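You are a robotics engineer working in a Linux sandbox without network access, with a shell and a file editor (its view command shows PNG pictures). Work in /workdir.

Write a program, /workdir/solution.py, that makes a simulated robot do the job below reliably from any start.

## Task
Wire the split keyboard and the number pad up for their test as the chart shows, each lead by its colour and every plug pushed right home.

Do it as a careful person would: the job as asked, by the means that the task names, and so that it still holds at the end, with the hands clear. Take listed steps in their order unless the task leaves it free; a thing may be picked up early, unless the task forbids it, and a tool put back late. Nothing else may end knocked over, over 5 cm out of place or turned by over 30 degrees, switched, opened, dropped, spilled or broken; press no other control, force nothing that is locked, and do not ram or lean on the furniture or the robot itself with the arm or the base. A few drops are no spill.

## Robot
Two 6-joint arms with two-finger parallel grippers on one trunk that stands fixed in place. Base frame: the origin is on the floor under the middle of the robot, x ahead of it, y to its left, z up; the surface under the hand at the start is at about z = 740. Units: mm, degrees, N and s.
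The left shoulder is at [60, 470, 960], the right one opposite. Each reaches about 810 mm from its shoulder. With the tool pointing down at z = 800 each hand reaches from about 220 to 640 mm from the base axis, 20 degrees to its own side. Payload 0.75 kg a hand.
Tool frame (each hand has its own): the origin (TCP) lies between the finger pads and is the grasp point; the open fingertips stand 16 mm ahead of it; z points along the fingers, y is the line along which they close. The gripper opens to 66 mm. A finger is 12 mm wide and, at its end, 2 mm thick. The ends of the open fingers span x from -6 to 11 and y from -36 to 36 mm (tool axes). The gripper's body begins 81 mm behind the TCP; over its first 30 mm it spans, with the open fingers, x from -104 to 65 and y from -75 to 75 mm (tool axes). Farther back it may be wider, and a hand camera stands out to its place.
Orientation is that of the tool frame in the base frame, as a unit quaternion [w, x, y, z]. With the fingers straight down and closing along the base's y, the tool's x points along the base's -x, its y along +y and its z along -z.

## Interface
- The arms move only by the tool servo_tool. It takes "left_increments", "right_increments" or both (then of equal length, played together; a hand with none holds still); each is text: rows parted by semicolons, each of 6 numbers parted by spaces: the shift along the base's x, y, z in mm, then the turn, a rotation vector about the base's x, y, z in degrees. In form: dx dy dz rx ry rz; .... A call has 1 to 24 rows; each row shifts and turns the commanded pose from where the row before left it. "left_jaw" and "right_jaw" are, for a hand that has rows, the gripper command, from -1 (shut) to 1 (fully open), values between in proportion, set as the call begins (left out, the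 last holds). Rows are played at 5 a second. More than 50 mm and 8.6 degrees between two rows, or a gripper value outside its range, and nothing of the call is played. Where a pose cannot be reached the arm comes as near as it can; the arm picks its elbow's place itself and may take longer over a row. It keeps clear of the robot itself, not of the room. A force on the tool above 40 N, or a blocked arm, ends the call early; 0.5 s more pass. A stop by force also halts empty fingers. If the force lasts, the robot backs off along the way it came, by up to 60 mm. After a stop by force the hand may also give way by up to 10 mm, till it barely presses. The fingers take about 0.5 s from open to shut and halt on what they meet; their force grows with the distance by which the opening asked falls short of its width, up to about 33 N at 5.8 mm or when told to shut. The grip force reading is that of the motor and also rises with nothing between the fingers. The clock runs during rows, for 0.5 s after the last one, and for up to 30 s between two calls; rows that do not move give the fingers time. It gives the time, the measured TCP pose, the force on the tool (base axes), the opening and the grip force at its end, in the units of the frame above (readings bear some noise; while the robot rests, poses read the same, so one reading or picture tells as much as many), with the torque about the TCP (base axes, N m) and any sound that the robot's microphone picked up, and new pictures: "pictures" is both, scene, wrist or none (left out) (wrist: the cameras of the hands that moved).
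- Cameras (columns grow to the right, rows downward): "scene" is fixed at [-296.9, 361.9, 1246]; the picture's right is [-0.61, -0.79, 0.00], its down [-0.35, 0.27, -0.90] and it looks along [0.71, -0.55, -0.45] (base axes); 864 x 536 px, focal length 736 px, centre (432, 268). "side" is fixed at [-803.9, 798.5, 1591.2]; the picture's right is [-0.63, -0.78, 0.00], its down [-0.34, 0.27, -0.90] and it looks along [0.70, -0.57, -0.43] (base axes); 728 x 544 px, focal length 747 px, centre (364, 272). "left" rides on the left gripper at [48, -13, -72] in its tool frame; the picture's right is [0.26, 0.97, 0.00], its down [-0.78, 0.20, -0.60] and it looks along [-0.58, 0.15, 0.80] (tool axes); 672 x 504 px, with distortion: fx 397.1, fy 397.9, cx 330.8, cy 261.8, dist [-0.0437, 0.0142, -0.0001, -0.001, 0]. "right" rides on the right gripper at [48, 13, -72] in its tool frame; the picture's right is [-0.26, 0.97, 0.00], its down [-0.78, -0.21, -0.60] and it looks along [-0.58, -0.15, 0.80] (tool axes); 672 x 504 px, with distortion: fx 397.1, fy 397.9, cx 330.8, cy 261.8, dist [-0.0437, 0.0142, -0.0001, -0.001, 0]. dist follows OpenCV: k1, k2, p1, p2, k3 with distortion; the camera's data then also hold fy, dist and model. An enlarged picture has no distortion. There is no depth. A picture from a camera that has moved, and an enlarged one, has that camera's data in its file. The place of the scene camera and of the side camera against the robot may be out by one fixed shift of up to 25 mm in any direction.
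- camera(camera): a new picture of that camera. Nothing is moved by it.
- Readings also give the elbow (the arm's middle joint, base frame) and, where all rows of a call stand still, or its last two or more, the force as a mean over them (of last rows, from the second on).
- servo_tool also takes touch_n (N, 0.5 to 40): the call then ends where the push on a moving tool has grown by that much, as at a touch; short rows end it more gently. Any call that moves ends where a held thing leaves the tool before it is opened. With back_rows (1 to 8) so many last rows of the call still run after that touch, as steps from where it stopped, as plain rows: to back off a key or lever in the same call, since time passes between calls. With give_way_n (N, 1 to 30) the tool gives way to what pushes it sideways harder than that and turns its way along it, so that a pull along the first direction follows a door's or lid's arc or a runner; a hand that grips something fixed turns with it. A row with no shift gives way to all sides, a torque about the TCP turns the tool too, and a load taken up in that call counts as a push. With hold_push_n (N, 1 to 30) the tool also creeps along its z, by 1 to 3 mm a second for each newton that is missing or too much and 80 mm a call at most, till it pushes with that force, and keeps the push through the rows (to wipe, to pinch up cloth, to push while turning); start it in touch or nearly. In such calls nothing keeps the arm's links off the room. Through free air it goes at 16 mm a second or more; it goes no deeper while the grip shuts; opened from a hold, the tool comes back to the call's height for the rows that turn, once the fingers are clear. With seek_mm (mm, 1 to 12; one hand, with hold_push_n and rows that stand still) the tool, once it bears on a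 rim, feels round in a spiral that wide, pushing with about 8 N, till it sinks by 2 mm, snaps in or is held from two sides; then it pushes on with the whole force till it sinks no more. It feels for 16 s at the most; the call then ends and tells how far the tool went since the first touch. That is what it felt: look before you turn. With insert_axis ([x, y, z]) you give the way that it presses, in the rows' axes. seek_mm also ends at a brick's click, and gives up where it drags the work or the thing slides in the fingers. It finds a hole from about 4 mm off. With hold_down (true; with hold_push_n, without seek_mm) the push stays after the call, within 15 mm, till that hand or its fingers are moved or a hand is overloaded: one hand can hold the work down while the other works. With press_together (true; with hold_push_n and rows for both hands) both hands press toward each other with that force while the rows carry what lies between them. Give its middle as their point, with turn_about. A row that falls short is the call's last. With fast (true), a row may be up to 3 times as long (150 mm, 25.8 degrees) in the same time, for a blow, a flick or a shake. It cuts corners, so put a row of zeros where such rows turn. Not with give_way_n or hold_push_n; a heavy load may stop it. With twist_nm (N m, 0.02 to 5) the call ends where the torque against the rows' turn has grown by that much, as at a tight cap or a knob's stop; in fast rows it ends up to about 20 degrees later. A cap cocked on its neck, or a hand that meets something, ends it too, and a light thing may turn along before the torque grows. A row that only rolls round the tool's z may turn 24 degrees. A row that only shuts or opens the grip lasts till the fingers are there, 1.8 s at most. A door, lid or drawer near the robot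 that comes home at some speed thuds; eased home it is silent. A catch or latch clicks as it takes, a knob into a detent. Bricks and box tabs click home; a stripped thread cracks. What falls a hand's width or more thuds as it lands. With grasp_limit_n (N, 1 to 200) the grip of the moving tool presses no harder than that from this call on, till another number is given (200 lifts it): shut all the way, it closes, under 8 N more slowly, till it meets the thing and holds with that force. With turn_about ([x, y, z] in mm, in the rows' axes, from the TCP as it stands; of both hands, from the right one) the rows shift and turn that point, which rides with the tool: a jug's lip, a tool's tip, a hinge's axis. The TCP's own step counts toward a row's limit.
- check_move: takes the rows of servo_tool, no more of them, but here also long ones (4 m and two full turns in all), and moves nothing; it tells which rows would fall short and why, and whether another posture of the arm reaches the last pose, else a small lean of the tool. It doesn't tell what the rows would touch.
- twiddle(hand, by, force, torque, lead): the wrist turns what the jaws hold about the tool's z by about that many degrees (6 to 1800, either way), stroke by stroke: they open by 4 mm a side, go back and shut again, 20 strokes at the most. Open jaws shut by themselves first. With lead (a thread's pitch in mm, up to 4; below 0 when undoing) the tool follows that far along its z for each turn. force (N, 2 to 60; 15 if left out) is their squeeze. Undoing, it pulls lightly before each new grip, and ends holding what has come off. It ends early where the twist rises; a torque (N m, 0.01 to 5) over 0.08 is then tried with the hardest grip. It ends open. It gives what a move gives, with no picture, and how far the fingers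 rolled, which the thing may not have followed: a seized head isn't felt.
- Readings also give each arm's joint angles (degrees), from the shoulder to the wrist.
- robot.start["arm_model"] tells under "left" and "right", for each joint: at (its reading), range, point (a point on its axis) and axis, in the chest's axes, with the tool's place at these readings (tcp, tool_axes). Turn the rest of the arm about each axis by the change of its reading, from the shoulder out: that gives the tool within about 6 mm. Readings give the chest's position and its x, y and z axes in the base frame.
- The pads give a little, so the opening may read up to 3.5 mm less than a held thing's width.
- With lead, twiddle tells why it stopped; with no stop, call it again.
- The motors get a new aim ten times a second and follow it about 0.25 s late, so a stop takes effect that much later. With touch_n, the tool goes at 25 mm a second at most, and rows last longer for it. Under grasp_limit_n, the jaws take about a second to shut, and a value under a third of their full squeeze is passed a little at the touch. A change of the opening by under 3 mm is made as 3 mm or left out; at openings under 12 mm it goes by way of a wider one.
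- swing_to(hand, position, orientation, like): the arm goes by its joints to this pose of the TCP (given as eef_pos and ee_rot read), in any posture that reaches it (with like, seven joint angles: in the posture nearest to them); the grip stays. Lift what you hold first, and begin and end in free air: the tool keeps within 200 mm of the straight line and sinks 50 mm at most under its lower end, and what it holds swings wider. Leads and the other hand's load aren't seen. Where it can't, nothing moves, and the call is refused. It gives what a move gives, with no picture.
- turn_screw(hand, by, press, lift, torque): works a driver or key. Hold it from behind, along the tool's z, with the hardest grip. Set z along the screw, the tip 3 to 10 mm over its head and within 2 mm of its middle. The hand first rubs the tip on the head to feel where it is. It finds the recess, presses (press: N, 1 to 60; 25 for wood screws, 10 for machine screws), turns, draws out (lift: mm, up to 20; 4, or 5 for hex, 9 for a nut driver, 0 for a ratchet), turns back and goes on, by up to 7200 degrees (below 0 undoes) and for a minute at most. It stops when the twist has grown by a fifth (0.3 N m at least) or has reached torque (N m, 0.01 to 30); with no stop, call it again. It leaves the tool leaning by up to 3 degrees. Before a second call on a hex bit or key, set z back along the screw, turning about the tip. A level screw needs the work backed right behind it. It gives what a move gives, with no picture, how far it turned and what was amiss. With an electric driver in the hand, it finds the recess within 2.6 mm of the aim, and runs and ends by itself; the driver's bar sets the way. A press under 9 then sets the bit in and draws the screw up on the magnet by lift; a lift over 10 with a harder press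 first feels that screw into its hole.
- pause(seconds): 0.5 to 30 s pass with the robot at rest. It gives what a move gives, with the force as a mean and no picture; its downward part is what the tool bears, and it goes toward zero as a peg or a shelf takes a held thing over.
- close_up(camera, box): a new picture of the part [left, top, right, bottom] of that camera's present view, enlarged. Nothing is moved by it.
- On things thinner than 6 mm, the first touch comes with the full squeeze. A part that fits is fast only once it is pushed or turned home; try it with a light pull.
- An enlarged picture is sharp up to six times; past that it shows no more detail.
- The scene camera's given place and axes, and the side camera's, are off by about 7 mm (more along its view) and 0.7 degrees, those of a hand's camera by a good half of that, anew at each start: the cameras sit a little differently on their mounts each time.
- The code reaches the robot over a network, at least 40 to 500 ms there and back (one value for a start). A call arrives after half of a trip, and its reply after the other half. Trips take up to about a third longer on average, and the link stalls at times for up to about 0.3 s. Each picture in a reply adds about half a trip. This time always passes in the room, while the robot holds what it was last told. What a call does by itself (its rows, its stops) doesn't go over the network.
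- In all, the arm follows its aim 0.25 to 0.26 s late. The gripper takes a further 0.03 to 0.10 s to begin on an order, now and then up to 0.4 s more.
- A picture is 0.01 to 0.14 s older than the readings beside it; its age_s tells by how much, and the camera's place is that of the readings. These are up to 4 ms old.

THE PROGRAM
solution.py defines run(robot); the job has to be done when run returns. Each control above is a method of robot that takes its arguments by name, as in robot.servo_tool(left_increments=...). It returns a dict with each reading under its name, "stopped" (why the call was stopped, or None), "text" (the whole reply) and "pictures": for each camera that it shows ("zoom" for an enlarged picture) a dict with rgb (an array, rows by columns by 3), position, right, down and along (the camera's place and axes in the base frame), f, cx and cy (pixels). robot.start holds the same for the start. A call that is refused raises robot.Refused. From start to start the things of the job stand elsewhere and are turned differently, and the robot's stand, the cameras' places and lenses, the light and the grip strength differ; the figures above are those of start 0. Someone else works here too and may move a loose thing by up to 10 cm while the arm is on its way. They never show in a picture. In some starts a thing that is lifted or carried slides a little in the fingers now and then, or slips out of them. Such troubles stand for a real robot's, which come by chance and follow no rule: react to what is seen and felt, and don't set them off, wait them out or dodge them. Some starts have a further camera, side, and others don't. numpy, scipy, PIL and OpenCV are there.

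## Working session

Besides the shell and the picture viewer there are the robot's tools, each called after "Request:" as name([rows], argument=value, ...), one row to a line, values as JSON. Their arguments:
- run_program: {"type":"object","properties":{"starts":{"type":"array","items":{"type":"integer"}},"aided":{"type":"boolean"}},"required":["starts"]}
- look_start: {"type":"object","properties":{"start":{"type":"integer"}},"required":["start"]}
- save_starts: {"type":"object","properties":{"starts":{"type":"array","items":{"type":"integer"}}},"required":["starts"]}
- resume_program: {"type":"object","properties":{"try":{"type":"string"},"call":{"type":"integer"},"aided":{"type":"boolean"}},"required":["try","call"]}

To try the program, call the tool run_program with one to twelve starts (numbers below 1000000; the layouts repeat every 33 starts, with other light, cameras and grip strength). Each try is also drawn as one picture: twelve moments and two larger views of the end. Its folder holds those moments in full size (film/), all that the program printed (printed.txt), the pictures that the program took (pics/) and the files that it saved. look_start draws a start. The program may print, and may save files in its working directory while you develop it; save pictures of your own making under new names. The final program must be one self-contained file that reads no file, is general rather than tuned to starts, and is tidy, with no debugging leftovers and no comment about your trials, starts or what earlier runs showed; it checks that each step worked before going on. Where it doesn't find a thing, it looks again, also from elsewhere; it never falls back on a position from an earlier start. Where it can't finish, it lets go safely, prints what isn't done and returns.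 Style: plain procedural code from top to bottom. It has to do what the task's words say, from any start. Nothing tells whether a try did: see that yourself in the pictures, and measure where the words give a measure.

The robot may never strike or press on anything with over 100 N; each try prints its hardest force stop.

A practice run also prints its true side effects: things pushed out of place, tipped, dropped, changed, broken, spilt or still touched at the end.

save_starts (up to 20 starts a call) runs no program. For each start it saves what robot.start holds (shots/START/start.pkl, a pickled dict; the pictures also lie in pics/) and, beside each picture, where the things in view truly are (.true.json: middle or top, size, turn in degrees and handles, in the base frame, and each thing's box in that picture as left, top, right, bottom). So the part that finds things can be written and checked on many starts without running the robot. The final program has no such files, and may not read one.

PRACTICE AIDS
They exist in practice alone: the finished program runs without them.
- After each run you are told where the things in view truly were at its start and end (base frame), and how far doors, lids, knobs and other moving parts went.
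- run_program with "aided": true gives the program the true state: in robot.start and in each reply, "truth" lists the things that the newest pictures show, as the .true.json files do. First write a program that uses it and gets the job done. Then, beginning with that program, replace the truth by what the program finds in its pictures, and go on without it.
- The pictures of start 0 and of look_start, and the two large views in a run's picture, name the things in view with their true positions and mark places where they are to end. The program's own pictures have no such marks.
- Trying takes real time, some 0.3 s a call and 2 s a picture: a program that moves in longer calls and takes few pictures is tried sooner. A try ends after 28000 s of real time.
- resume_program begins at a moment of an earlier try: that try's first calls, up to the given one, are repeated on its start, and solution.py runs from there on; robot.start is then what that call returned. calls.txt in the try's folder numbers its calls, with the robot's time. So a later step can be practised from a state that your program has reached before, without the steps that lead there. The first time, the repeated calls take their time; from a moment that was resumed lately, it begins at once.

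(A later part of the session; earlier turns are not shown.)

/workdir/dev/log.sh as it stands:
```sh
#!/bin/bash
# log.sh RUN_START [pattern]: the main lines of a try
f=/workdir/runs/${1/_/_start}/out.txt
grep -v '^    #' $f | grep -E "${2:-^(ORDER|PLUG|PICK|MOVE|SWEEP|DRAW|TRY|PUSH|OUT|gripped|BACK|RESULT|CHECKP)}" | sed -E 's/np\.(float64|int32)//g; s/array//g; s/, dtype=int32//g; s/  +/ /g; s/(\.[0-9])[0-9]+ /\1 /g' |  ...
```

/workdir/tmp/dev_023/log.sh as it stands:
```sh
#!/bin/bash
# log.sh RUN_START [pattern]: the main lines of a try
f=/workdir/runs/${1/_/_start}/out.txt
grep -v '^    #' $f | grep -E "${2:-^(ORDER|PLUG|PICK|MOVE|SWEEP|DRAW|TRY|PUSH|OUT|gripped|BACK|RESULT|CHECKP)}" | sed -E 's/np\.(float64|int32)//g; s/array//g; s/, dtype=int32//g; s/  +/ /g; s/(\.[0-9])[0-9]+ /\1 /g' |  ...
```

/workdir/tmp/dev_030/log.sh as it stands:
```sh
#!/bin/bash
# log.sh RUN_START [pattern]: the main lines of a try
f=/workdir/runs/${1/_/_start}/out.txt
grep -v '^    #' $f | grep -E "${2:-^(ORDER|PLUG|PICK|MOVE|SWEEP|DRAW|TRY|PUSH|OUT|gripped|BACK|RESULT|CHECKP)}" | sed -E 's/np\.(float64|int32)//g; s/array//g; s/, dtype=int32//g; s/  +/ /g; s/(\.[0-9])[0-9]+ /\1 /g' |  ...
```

```bash
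cd /workdir; for r in 22 23; do echo == $r; dev/log.sh 030_$r | awk '/CHECKPOINT (243|213) white mic/,/RESULT/' | cut -c1-140; done; sed -n '/#22[0-9] /,/#238 /p' runs/030_start23/out.txt | grep '#' | cut -c1-110 | head -20; sed -n '/#25[0-9] /,/#268 /p' runs/030_start22/out.txt | grep '#' | cut -c1-110 | head -20;  python dev/view.py 030_22:246,248,251,268 030_23:216,218,221,237 4 390
```

```text
== 22
CHECKPOINT 243 white microphone
OUT None 0
PLUG white large jack [ 344.9 -381.5 747.88] -100.4 roll 2.0 microphone room 123.3 T[466.0, -254.0, 780.0]/-90.0/89 [342.0, -400.0, 748.0]/-
MOVE to [ 310. -392.2 747.8 0. 0. -90. ] 0
PICK right {39.0, 5.0, 0.0, 0.0, 5.5, 15.0, -1.8, 5.2}
gripped 2.7 True [-39.1 -2.4 19.2 -2.0 6.6 -0.38]
BACK OUT
PLUG white large jack [ 315.4 -380.7 748.55] -84.9 roll -3.9 microphone room 152.9 T[466.0, -254.0, 780.0]/-90.0/90 [316.0, -399.0, 748.0]/-
MOVE to [ 364.9 -388.1 748.5 0. 0. -45. ] 0
PICK right {39.0, 20.0, 0.0, 0.0, 5.5, 15.0, 1.8, 5.8}
gripped 5.1 True [-34.5 -0.6 22.1 -2.2 19.4 1. ]
BACK OUT
PLUG white large jack [ 347.0 -380.8 748. ] -68.5 roll -1.7 microphone room 121.2 T[466.0, -254.0, 780.0]/-90.0/90 [350.0, -399.0, 748.0]/-1
PICK right {17.0, 20.0, 0.0, 0.0, 14.8, 27.8, 0.0, 0.0}
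gripped 13.7 True [-13.0 2.9 13.3 1.2 20.0 0.08]
TRY large jack microphone right 20 home True [31.8 1.2 0.77]
OUT -0.2 0.60
RESULT white microphone True
== 23
CHECKPOINT 213 white microphone
OUT None 0
PLUG white large jack [ 428.5 -377.1 747.79] -89.9 roll -3.1 microphone room 35.7 T[428.0, -56.0, 747.0]/0.0/90 [431.0, -390.0, 747.0]/-179.
MOVE to [ 325.0 -320.4 747.7 0. 0. -89.98] 0
PICK right {39.0, -10.0, 15.0, 0.0, 5.5, 18.5, 0.0, 0.0}
gripped 4.6 True [-36.5 1.1 5.4 -14.8 -9.8 -1.83]
PLUG white large jack [ 328.5 -308.7 747.38] -88.0 roll 1.5 microphone room 135.7 T[429.0, -52.0, 748.0]/10.0/90 [333.0, -320.0, 747.0]/-178
PICK right {17.0, 20.0, 0.0, 0.0, 14.8, 27.8, 0.0, 0.0}
gripped 13.7 True [-13.6 1.4 15.3 1.6 21.4 0.32]
TRY large jack microphone right 20 home True [32.3 0.3 0.73]
OUT -0.3 0.60
RESULT white microphone True
    #220 r 19 at [ 421.48 -356.58  790.32] aim [-0.12 -2.3  -2.61] F [2. 1. 4.] w 45.40  t267/396
    #222 r 2 at [ 417.68 -356.53  775.09] aim [ 0.58 -4.63 -2.38] F [1. 1. 3.] w 18.40  t268/398
    #223 r 7 at [ 422.07 -356.22  759.03] aim [ 7.76 -0.92 -2.47] F [-18.  -5.  21.] w 19.30  t270/399
    #224 r 2 at [ 421.89 -356.18  759.35] aim [ 5.41 -1.94  5.71] F [ 2.  0. -5.] w 18.40  t271/400
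    #225 r 4 at [ 420.9  -354.95  759.58] aim [ 6.4  -3.18  5.48] F [ 2.  1. -0.] w 4.60  t273/401
    #226 r 3 at [ 412.49 -355.52  793.6 ] aim [ 2.2  -1.58  3.73] F [ 7.  1. -6.] w 4.60  t274/403
    #227 r 8 at [ 322.49 -285.87  771.43] aim [ 1.88 -3.2  -4.01] F [2. 0. 3.] w 4.60  heard: pop t276/407
    #228 r 5 at [ 327.72 -286.07  763.82] aim [ 6.88 -1.96  0.08] F [-6. -2.  3.] w 4.60  t278/410
    #229 r 5 at [ 326.68 -287.16  759.19] aim [-0.03 -2.22 -3.04] F [2. 0. 4.] w 4.60  t280/412
    #230 r 3 at [ 326.79 -285.37  756.7 ] aim [ 1.96 -2.81 -4.7 ] F [-4. -2. 11.] w 4.80  t281/414
    #231 r 4 at [ 327.22 -285.25  756.3 ] aim [ -0.01  -5.3  -10.2 ] F [-4. -4. 28.] w 5.00  t282/415
    #232 r 2 at [ 327.81 -285.77  757.58] aim [ 7.26 -1.33  3.35] F [ 4.  1. -4.] w 4.80  t283/417
    #233 r 2 at [ 328.82 -285.68  757.77] aim [ 5.9  -2.16  0.11] F [-1. -0. -1.] w 4.80  t284/418
    #234 r 2 at [ 329.   -286.2   757.66] aim [ 5.71 -1.65  0.22] F [ 0. -0. -1.] w 17.80  t285/420
    #235 r 6 at [ 328.35 -265.77  832.48] aim [8.95 0.72 6.68] F [-0. -1. -5.] w 17.80  t287/421
    #236 r 17 at [ 319.45 -307.3   883.65] aim [ 2.47 -4.54 -3.33] F [1. 0. 3.] w 66.00  t291/423
    #239 r 24 at [ 329.42 -287.95  829.34] aim [ 3.17 -1.57 -3.1 ] F [1. 1. 3.] w 45.00  t297/429
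    #240 r 2 at [ 328.55 -289.26  790.71] aim [ 2.68 -1.34 -2.82] F [2. 0. 4.] w 45.00  t298/430
    #242 r 2 at [ 327.17 -303.29  777.2 ] aim [ 3.8  -2.68 -3.78] F [1. 1. 3.] w 28.10  t300/432
    #243 r 7 at [ 327.09 -302.97  758.69] aim [ 7.22  4.09 -4.55] F [-4. -3. 14.] w 27.00  t302/434
    #250 r 21 at [ 348.7  -361.27  786.45] aim [ 5.2  -9.27 -5.33] F [1. 0. 4.] w 44.50  t292/446
    #252 r 2 at [ 346.42 -357.28  775.07] aim [ 3.95 -8.92 -6.26] F [ 2. -0.  3.] w 14.40  t293/448
    #253 r 8 at [ 349.55 -355.26  760.57] aim [  0.87 -13.1  -12.78] F [-1. -0. 15.] w 14.80  t295/452
    #254 r 2 at [ 349.68 -355.65  763.03] aim [10.79 -6.08 -0.  ] F [ 1.  1. -6.] w 14.40  t296/453
    #255 r 4 at [ 350.2  -355.74  763.84] aim [10.27 -5.99 -0.81] F [ 2.  0. -1.] w 2.70  t298/456
    #256 r 7 at [ 357.31 -306.72  761.43] aim [11.12 -1.31 -4.31] F [-5. -6.  4.] w 2.70  t299/459
    #257 r 4 at [ 358.24 -305.26  796.55] aim [13.72 -2.01  3.91] F [-0. -2. -6.] w 2.70  t301/461
    #258 r 7 at [ 308.51 -355.    774.08] aim [ 5.54 -8.39 -8.1 ] F [ 2. -0.  2.] w 2.70  heard: pop t303/464
    #259 r 5 at [ 310.59 -353.62  766.14] aim [12.01 -5.74 -5.71] F [-6. -2.  3.] w 2.70  t304/467
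    #260 r 5 at [ 312.03 -351.94  760.7 ] aim [  2.89 -11.07  -7.73] F [2. 3. 4.] w 2.70  t306/470
    #261 r 3 at [ 312.14 -351.49  757.43] aim [  2.62 -11.41  -9.5 ] F [-1.  1. 11.] w 2.70  t307/472
    #262 r 3 at [ 312.28 -351.56  756.71] aim [  2.28 -11.16 -13.81] F [-2. -0. 28.] w 2.70  t308/474
    #263 r 2 at [ 311.9  -351.    758.53] aim [10.66 -3.49 -1.55] F [-1. -2. -4.] w 2.70  t309/476
    #264 r 2 at [ 312.36 -349.82  758.72] aim [ 8.94 -4.71 -4.24] F [ 1. -2. -0.] w 2.70  t310/478
    #265 r 2 at [ 311.87 -349.46  758.73] aim [ 9.42 -5.07 -4.25] F [ 0. -1. -1.] w 17.60  t311/479
    #266 r 6 at [ 312.58 -329.38  834.92] aim [12.66 -3.98  1.04] F [ 0. -2. -5.] w 17.60  t313/480
    #267 r 19 at [ 302.66 -375.57  882.17] aim [  3.98 -16.76  -7.08] F [2. 1. 3.] w 65.50  t317/482
    #270 r 21 at [ 317.92 -352.65  790.38] aim [  7.8  -11.23  -2.98] F [ 1. -0.  3.] w 44.90  t323/486
    #272 r 2 at [ 313.38 -354.1   777.59] aim [ 8.96 -9.64 -3.66] F [2. 2. 3.] w 14.80  t324/488
    #273 r 2 at [ 314.69 -354.74  776.88] aim [14.21 -4.18 -1.07] F [-3. -3.  2.] w 14.80  t325/489
```

View /workdir/tmp/m.png

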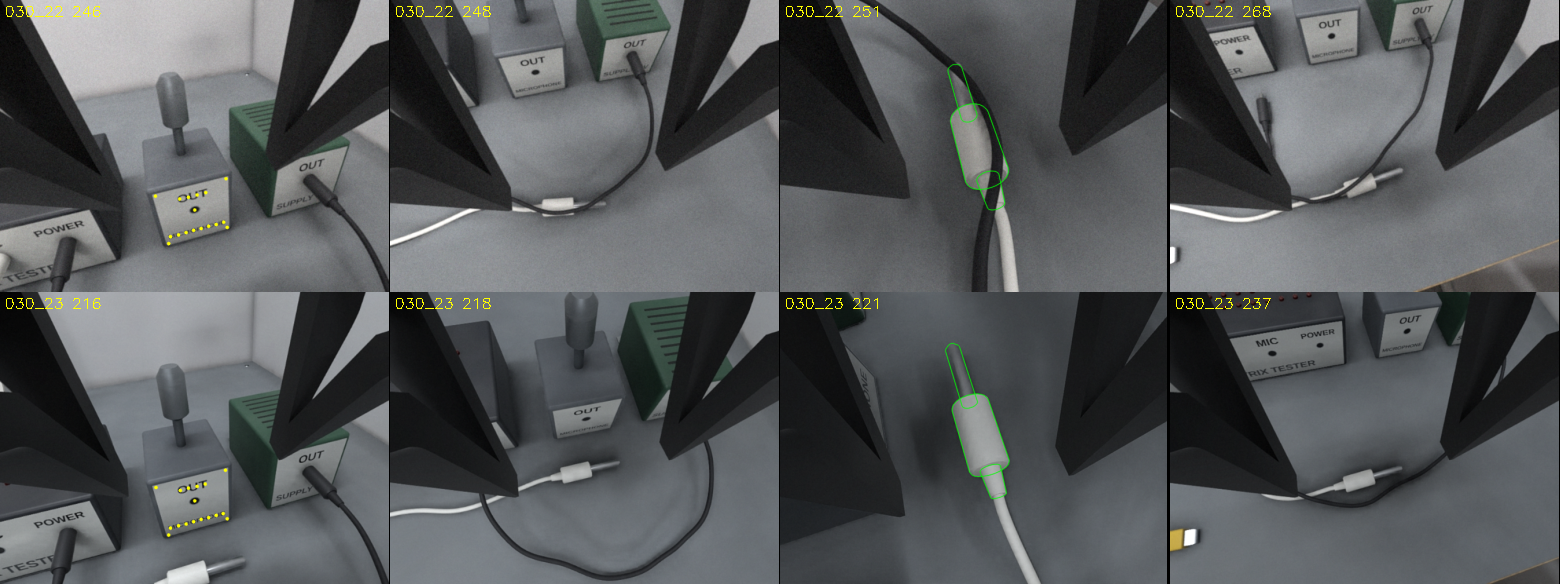

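```bash
cd /workdir; wc -l dev/*.py | tail -40; cat solution.py; ls runs | tail -5; df -h . | tail -1
```

```text
    11 dev/hist.py
    71 dev/hooks.py
   313 dev/job.py
    35 dev/kin.py
    57 dev/lib.py
    38 dev/m0.py
    23 dev/m1.py
   249 dev/motion.py
    13 dev/mv.py
    13 dev/picks.py
   205 dev/plugs.py
    21 dev/r1.py
    25 dev/r10.py
    22 dev/r11.py
    17 dev/r2.py
    14 dev/r3.py
    17 dev/r4.py
    16 dev/r5.py
    40 dev/r6.py
    25 dev/r7.py
    20 dev/r8.py
    11 dev/r9.py
    12 dev/show.py
    23 dev/t1.py
    15 dev/t10.py
    51 dev/t11.py
    11 dev/t12.py
    14 dev/t13.py
    22 dev/t14.py
    23 dev/t2.py
    20 dev/t3.py
    22 dev/t4.py
    23 dev/t5.py
    20 dev/t6.py
    29 dev/t7.py
    34 dev/t8.py
    23 dev/t9.py
   429 dev/table.py
    41 dev/view.py
  3345 total
import sys; sys.path.insert(0,'/workdir/dev'); from job import *
030_start24
030_start25
030_start5
030_start7
030_start9
/dev/vda        252G   39G   43G  48% /
```

```bash
cd /workdir; cat dev/job.py
```

```text
from table import *  # DEV

# ---------------------------------------------------------------- plugging in

FEEL = 4.5  # the push with which a pin feels for a mouth


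def see_held(arm, plug):
    """Fits the plug in the fingers anew. Gives the enlarged view, or None if the plug isn't there."""
    if not holds(arm, plug):
        return None
    view, held = look(arm, place(arm['pose'], PINCH - (8, 0, 0)), 1.9), plug['held']
    square = frame(turn([0, np.arctan2(held[2, 0], -held[0, 0]), 0]) @ DOWN, held[:3, 3] * (1, 0, 1))
    doubt = np.r_[3, 0.6, 2, np.radians([2, 5, 1.5])]
    fits = {slid: fit_plug(view, plug['kind'], plug['colour'], view['hand'] @ square @ frame(origin=(slid, 0, 0)), doubt) for slid in (0, -6, 6)}
    pose, quality = fits[max(fits, key=lambda slid: fits[slid][1] - abs(slid) / 75)]
    jot(view, 'plug', kind=plug['kind'], colour=plug['colour'], pose=pose, quality=quality, hidden=True)  # DEV
    plug.update(held=inverse(view['hand']) @ pose, cover=cover_on(view, plug['kind'], pose))
    say('held', six(plug['held'], frame(DOWN)) * [-1, 1, -1, 1, 1, 1], quality)  # DEV
    return view if quality > 0.28 else None


def pin_tip(plug):
    return plug['held'] @ frame(origin=(PINS[plug['kind']][0], 0, 0))


def hand_for(plug, socket, tip):
    """The hand's pose that holds the plug in line with a socket, its tip at this point from the mouth."""
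    return mouth_of(socket) @ frame(turn([np.radians(socket['lean']), 0, 0]), tip) @ inverse(pin_tip(plug))


def tip_at(arm, plug, socket):
    """Where the tip of the held plug is, from the mouth of a socket."""
    return gap(mouth_of(socket), arm['pose'] @ pin_tip(plug))[:3]


def stand_for(arm):
    """Where a plug's tip is held, from a socket, so that the mouth shows between the fingers."""
    return np.array([-18, 0.57 * arm['mount'][1, 3], 0])


def see_both(arm, plug, socket, doubt):
    """Holds the plug before its socket and fits both anew, the face within a doubt of its depth. Tells whether both were seen."""
    for aside in (0, 4, -4):
        go(arm, hand_for(plug, socket, stand_for(arm) + (0, aside, 0)), stride=10)
        view = see_held(arm, plug)
        if view is None or is_covered(plug['cover']):
            return False
        parts = [place(view['hand'] @ plug['held'], part) for part in plug_parts(plug['kind'])]
        views = [hiding(each, parts, 0.3) for each in (view, look(arm))]
        face, found, shown = fit_face(views, socket['face'], socket['patches'], (6, 3, 1.5, 1), 0.7,
                                      np.r_[doubt, 4, 4, np.radians([0.3] * 3)])
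        for v in views: jot(v, 'face', pose=face, centres=[m['centre'] for m, _ in found])  # DEV
        say('face', six(face, socket['face']), shown, len(found), ''.join(m['name'][0] for m, _ in found), max([norm(m[2]) for m in D['misses']]), true(socket['device']))  # DEV
        if len(found) > 2 or shows_mouth(socket, found):
            socket['face'] = face
            return True
    return False


def touch_face(arm, plug, socket):
    """Touches the face with the pin, beside the mouth, and corrects its depth along the camera's line of sight."""
    sight = mouth_of(socket)[:3, 3] - (arm['pose'] @ arm['mount'])[:3, 3]
    beside = np.array([0, np.sign(stand_for(arm)[1]) * (8 + MOUTHS[plug['kind']][1] / 2), 0])
    go(arm, hand_for(plug, socket, beside + (2, 0, 0)), stride=6, free=False)
    go(arm, hand_for(plug, socket, beside + (tip_at(arm, plug, socket)[0] + 0.6, 0, 0)), push=(FEEL, 0, 0), stride=4, free=False)
    tip = tip_at(arm, plug, socket)
    say('touch', tip, tip - beside, arm['force'])  # DEV
    socket['face'] = moved(socket['face'], sight / sight[0] * tip[0])


def enter(arm, plug, socket):
    """Feels the pin into the mouth with a light push, from one place after another. Tells whether it went in."""
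    for spot in np.array([(0, 0, 0.4), (0, 0, 1.4), (0, 0, -0.6), (0, 1.1, 0.7), (0, -1.1, 0.1)]):
        settle(arm, hand_for(plug, socket, spot - (2.5, 0, 0)), (1.3, 0.6, 0.6), 3, pin_tip(plug)[:3, 3], stride=6)
        say('ready', spot, tip_at(arm, plug, socket))  # DEV
        go(arm, hand_for(plug, socket, spot + (0.7, 0, 0)), stride=3, free=False)
        drift = np.zeros(3)
        for step in range(6):
            tip = tip_at(arm, plug, socket)
            say('feel', step, tip, arm['force'])  # DEV
            if tip[0] > (1.4 if step < 3 else 0.5) or arm['snapped']:
                return True
            if step < 5:
                drift += 0.3 * np.clip(tip - spot, -2, 2) * (0, 1, 1)
                go(arm, hand_for(plug, socket, spot - drift + (0.6, 0, 0)), push=(FEEL * (tip[0] > -1.2 or step > 0), 0, 0), free=False)
    return False


def push_home(arm, plug, socket):
    """Pushes the plug in along its axis, harder and harder, rocks it if it sticks, and pushes once more when it has snapped."""
    length, force, tip = PINS[plug['kind']][0], 5, tip_at(arm, plug, socket)
    axis = (tip - np.clip(tip, -1.2, 1.2)) * (0, 1, 1)
    rocks = [(0, 0, 0), (0, 0, 2), (0, 0, -2), (0, 2, 0), (0, -2, 0)]
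    for _ in range(25):
        home, ahead = arm['snapped'], np.clip(length - 1 - tip[0], 1, 6 if force < 10 else 1)
        stopped = go(arm, hand_for(plug, socket, axis + rocks[0] + (tip[0] + ahead, 0, 0)), push=(force, 0, 0), stride=5, free=False)['stopped']
        before, tip = tip, tip_at(arm, plug, socket)
        say('push', force, rocks[0], tip, arm['snapped'], arm['force'], 'STOPPED' if stopped else '')  # DEV
        if not arm['snapped'] and (tip[0] < before[0] + 2.5 or tip[0] > length - 2):
            if force < 26 and len(rocks) == 5 and not stopped:
                force += 7
            else:
                force = max(5, force - 4 * bool(stopped))
                rocks.pop(0)
        if home or not rocks or not holds(arm, plug) or (force > 19 and tip[0] < 1.8):
            break


def insert(arm, plug, socket):
    """Brings the held plug to its socket and pushes it in. Tells whether it is in, home or not."""
    arm['snapped'] = False
    if see_held(arm, plug) is None or is_covered(plug['cover']):
        return False
    start, hand = arm['pose'], moved(hand_for(plug, socket, stand_for(arm)), (-12, 0, 12))
    go(arm, moved(start, (min(0, hand[0, 3] - 28 - start[0, 3]), 0, 0)), moved(hand, (-28, 0, CARRY - hand[2, 3])), hand, stride=25)
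    say('carried', arm['pose'][:3, 3] - hand[:3, 3])  # DEV
    if norm(arm['pose'][:3, 3] - hand[:3, 3]) > 22 or not see_both(arm, plug, socket, 3):
        return False
    for _ in range(3):
        touch_face(arm, plug, socket)
        if not see_both(arm, plug, socket, 0.1):
            return False
        if enter(arm, plug, socket):
            push_home(arm, plug, socket)
        tip = tip_at(arm, plug, socket)
        say('TRY', plug['kind'], socket['device'], arm['side'], socket['tilt'], 'home', arm['snapped'], tip)  # DEV
        if not arm['snapped']: look(arm, place(arm['pose'], PINCH - (8, 0, 0)), 1.9); say('true', true(socket['device']), true(plug['colour'] + ' ' + plug['kind'] + ' plug'))  # DEV
        if arm['snapped'] or tip[0] > PINS[plug['kind']][0] / 2 + 1:
            return True
        inside = arm['pose']
        go(arm, hand_for(plug, socket, tip * (0, 1, 1) - (4, 0, 0)), stride=6, free=False)
        if not see_both(arm, plug, socket, 3):
            if tip[0] > 2:  # the pin sticks, and the keyboard has come along
                go(arm, inside, stride=6, push=(8, 0, 0), free=False)
            return tip[0] > 2
    return False


def push_again(arm, socket):
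    """Takes hold of a plug that stands out of its socket and pushes it home. Tells whether it got hold of it."""
    kind, hand = socket['kind'], hand_pose((0, 0, 0), 0, socket['tilt'])
    plug = {'kind': kind, 'colour': socket['colour'], 'grip': {'behind': HOLD, 'width': BODIES[kind][0]},
            'held': inverse(moved(hand, (-HOLD, 0, -1) - place(hand, PINCH)))}
    hand = hand_for(plug, socket, (PINS[kind][0] - socket['out'], 0, 0))
    settle(arm, backed(hand, 0, 20), 1.5, 2, opening=BODIES[kind][0] + 13)
    settle(arm, hand, 1, 2, stride=6)
    play(arm, [arm['aim']] * 4, 0)
    arm['snapped'], held = False, see_held(arm, plug) is not None
    if held:
        push_home(arm, plug, socket)
    say('PUSH AGAIN', socket['out'], held, arm['snapped'])  # DEV
    let_go(arm, BODIES[kind][0])
    return held


# ---------------------------------------------------------------- the job

CHART = [('black', 'tester', 'POWER'), ('black', 'supply', 'OUT'),  # the two ends of each lead, the left one first
         ('white', 'tester', 'MIC'), ('white', 'microphone', 'OUT'),
         ('yellow', 'number pad', 'USB'), ('yellow', 'tester', 'PAD'),
         ('blue', 'left half', 'USB'), ('blue', 'tester', 'KEYS'),
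         ('red', 'right half', 'LINK'), ('red', 'left half', 'LINK')]


def working_order(job, sockets):
    """The sockets in the order to serve them in.

    A lead that is in lies over those that are not, and a plug that was carried across it would wind its lead round it.
    So the leads go in from right to left, and a right plug that lies beyond one of them is first drawn through under it.
    """
    def push(socket):
        outward = np.sign(mouth_of(socket)[1, 3] - mouth_of(mate_of(job, socket))[1, 3])
        return outward * (socket['plug']['pose'][1, 3] - mouth_of(socket)[1, 3]) if socket['plug'] else np.inf

    order = []
    for left, right in zip(sockets[::2], sockets[1::2]):
        pointing = [end['plug']['pose'][1, 0] if end['plug'] else 0 for end in (left, right)]
        if left['kind'] == right['kind'] and pointing[0] < pointing[1]:
            left['plug'], right['plug'] = right['plug'], left['plug']
        y = mouth_of(right)[1, 3]
        last = max((mouth_of(socket)[1, 3] for socket in order if mouth_of(socket)[1, 3] < y), default=-np.inf)
        if push(right) > y - last - 2 * PINS[right['kind']][0]:
            left['draw'] = min(y + 15, last + 75) + LEADS[left['colour']]
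        order += sorted((left, right), key=push) if left['draw'] is None else [right, left] if 'usb' in left['kind'] else [left, right]
    say('ORDER', [(s['colour'], s['device'], s['draw'] and round(s['draw'])) for s in order])  # DEV
    return order


def check_socket(job, socket):
    """Looks at a socket and notes whether a plug is in it, how far that stands out and whether it is home. Tells whether it was seen.

    A plug is home if it was pushed home and has not come out since by more than the socket's 'limit'.
    """
    seen = face_again(take_arm(job, socket['side']), socket)
    if seen is None and survey(job, socket):
        seen = face_again(job['arms'][socket['side']], socket)
    if seen is None:
        return False
    view, empty = seen
    out = None if empty else gap_at(socket, view)
    say('OUT', out, socket['limit'])  # DEV
    if out is None:
        socket['filled'] = socket['home'] = socket['home'] and not empty
    else:
        socket.update(filled=True, out=out, home=socket['home'] and out < socket['limit'], limit=min(socket['limit'], out + 0.9))
    return True


def fetch(job, socket):
    """Finds a socket's plug, frees it if need be, and takes it up with the hand that serves the socket. Gives the plug, or None."""
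    missed, swept = [], []
    if mate_of(job, socket)['draw'] is not None:
        draw_lead(job, mate_of(job, socket))
    for _ in range(10):
        plug = find_plug(job, socket)
        if plug is None:
            return None
        say('PLUG', plug['colour'], plug['kind'], middle_of(plug['pose']), heading(plug['pose']), 'roll', roll_of(plug['pose']), socket['device'], 'room', row_line(job, plug['pose'][1, 3]) - middle_of(plug['pose'])[0], true(plug['colour'] + ' ' + socket['kind'] + ' plug'))  # DEV
        grip = min((make_grip(plug, behind, socket['tilt']) for behind in (HOLD, 13, 21)), key=lambda grip: round(grip['squeeze'] / 3))
        if plug['kind'] == socket['kind'] and not missed and grip['squeeze'] < 14 and can_take(job, socket['side'], plug['kind'], plug['pose'], grip):
            if pick_up(job, socket['side'], socket, grip):
                if socket['draw'] is not None:
                    draw_along(job, job['arms'][socket['side']], socket)
                return plug
            missed.append(grip['behind'])
            if plug['kind'] == socket['kind']:
                continue
        shift_plug(job, socket, free_places(job, socket), missed, swept)
    return None


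def plug_in(job, socket):
    """Sees to it that a socket has its plug home. Tells whether anything had to be done."""
    for attempt in range(5):
        if not check_socket(job, socket) or socket['home'] or attempt == 4:
            return attempt > 0
        socket['limit'] = 0.6
        if socket['filled']:
            socket['home'] = push_again(job['arms'][socket['side']], socket)
            continue
        arm, plug = job['arms'][socket['side']], fetch(job, socket)
        if plug is None:
            return True
        socket['filled'], socket['home'] = insert(arm, plug, socket), arm['snapped']
        if socket['filled'] or not holds(arm, plug):
            let_go(arm, plug['grip']['width'])
        else:
            go(arm, backed(arm['pose'], 15, 0), backed(arm['pose'], 40, CARRY - arm['pose'][2, 3]), stride=15)
            put_down(arm, plug, next(free_places(job, socket), plug['pose']))
            if 'screws' in FACES[socket['device']]:
                push_to_rail(job, socket['device'])


def make_job(robot):
    job = {'arms': {side: make_arm(robot, side) for side in PARK}, 'chance': np.random.default_rng(0), 'sockets': []}
    for colour, device, label in CHART:
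        kind, across = FACES[device]['sockets'][label]
        job['sockets'].append({'colour': colour, 'device': device, 'label': label, 'kind': kind, 'across': across, 'filled': False,
                               'home': False, 'limit': 0, 'plug': None, 'hints': [], 'draw': None, 'moves': 0, 'sense': 1})
    return job


def prepare(job):
    """Finds the devices, their sockets and the plugs. Gives the sockets that can be served, in the order to serve them in."""
    for arm in job['arms'].values():
        calibrate(arm)
    if not find_row(job):
        return []
    for device in FACES:
        if 'screws' in FACES[device]:
            push_to_rail(job, device)
        for socket in sorted(job['sockets'], key=lambda socket: socket['across']):
            if socket['device'] == device:
                survey(job, socket)
    sockets = [socket for socket in job['sockets'] if 'face' in socket and 'face' in mate_of(job, socket)]
    for stand in STANDS[4::-1]:
        overview(job, sockets, *stand)
    for socket in sorted(sockets, key=lambda socket: -max(socket['hints'], key=lambda hint: hint[0], default=(0, (0, 0)))[1][1]):
        find_plug(job, socket)
    return working_order(job, sockets)


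def wire_up(job, order):
    """Goes through the sockets, and again as long as any of them needed work: a plug may have been pulled out meanwhile."""
    for _ in range(4):
        busy = False
        for socket in order:
            if job.get('at') not in (None, (socket['colour'], socket['device'])): continue  # DEV
            job['at'] = (socket['colour'], socket['device']); checkpoint(socket['colour'] + ' ' + socket['device'], job); job['at'] = None  # DEV
            busy |= plug_in(job, socket)
            say('RESULT', socket['colour'], socket['device'], socket['home'])  # DEV
            if D['calls'] > 1500: return  # DEV
        if not busy:
            return


def run(robot):
    robot = Spy(robot)  # DEV
    job = restore(robot) or make_job(robot)  # DEV-ALT job = make_job(robot)
    try:
        job['order'] = prepare(job) if 'order' not in job else job['order']  # DEV
        wire_up(job, wanted(job['order']))  # DEV-ALT wire_up(job, prepare(job))
    except robot.Refused as refusal:
        print('Stopped, as the robot refused a call:', refusal)
        for arm in job['arms'].values():
            if arm['pose'][2, 3] < CARRY + 10:
                let_go(arm, 16)
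    for side, arm in job['arms'].items():
        fly(arm, hand_pose(PARK[side]), OPEN)
    for socket in job['sockets']:
        if not socket['home']:
            print('Not done: the %(colour)s lead is not in the %(label)s socket of the %(device)s.' % socket)
```

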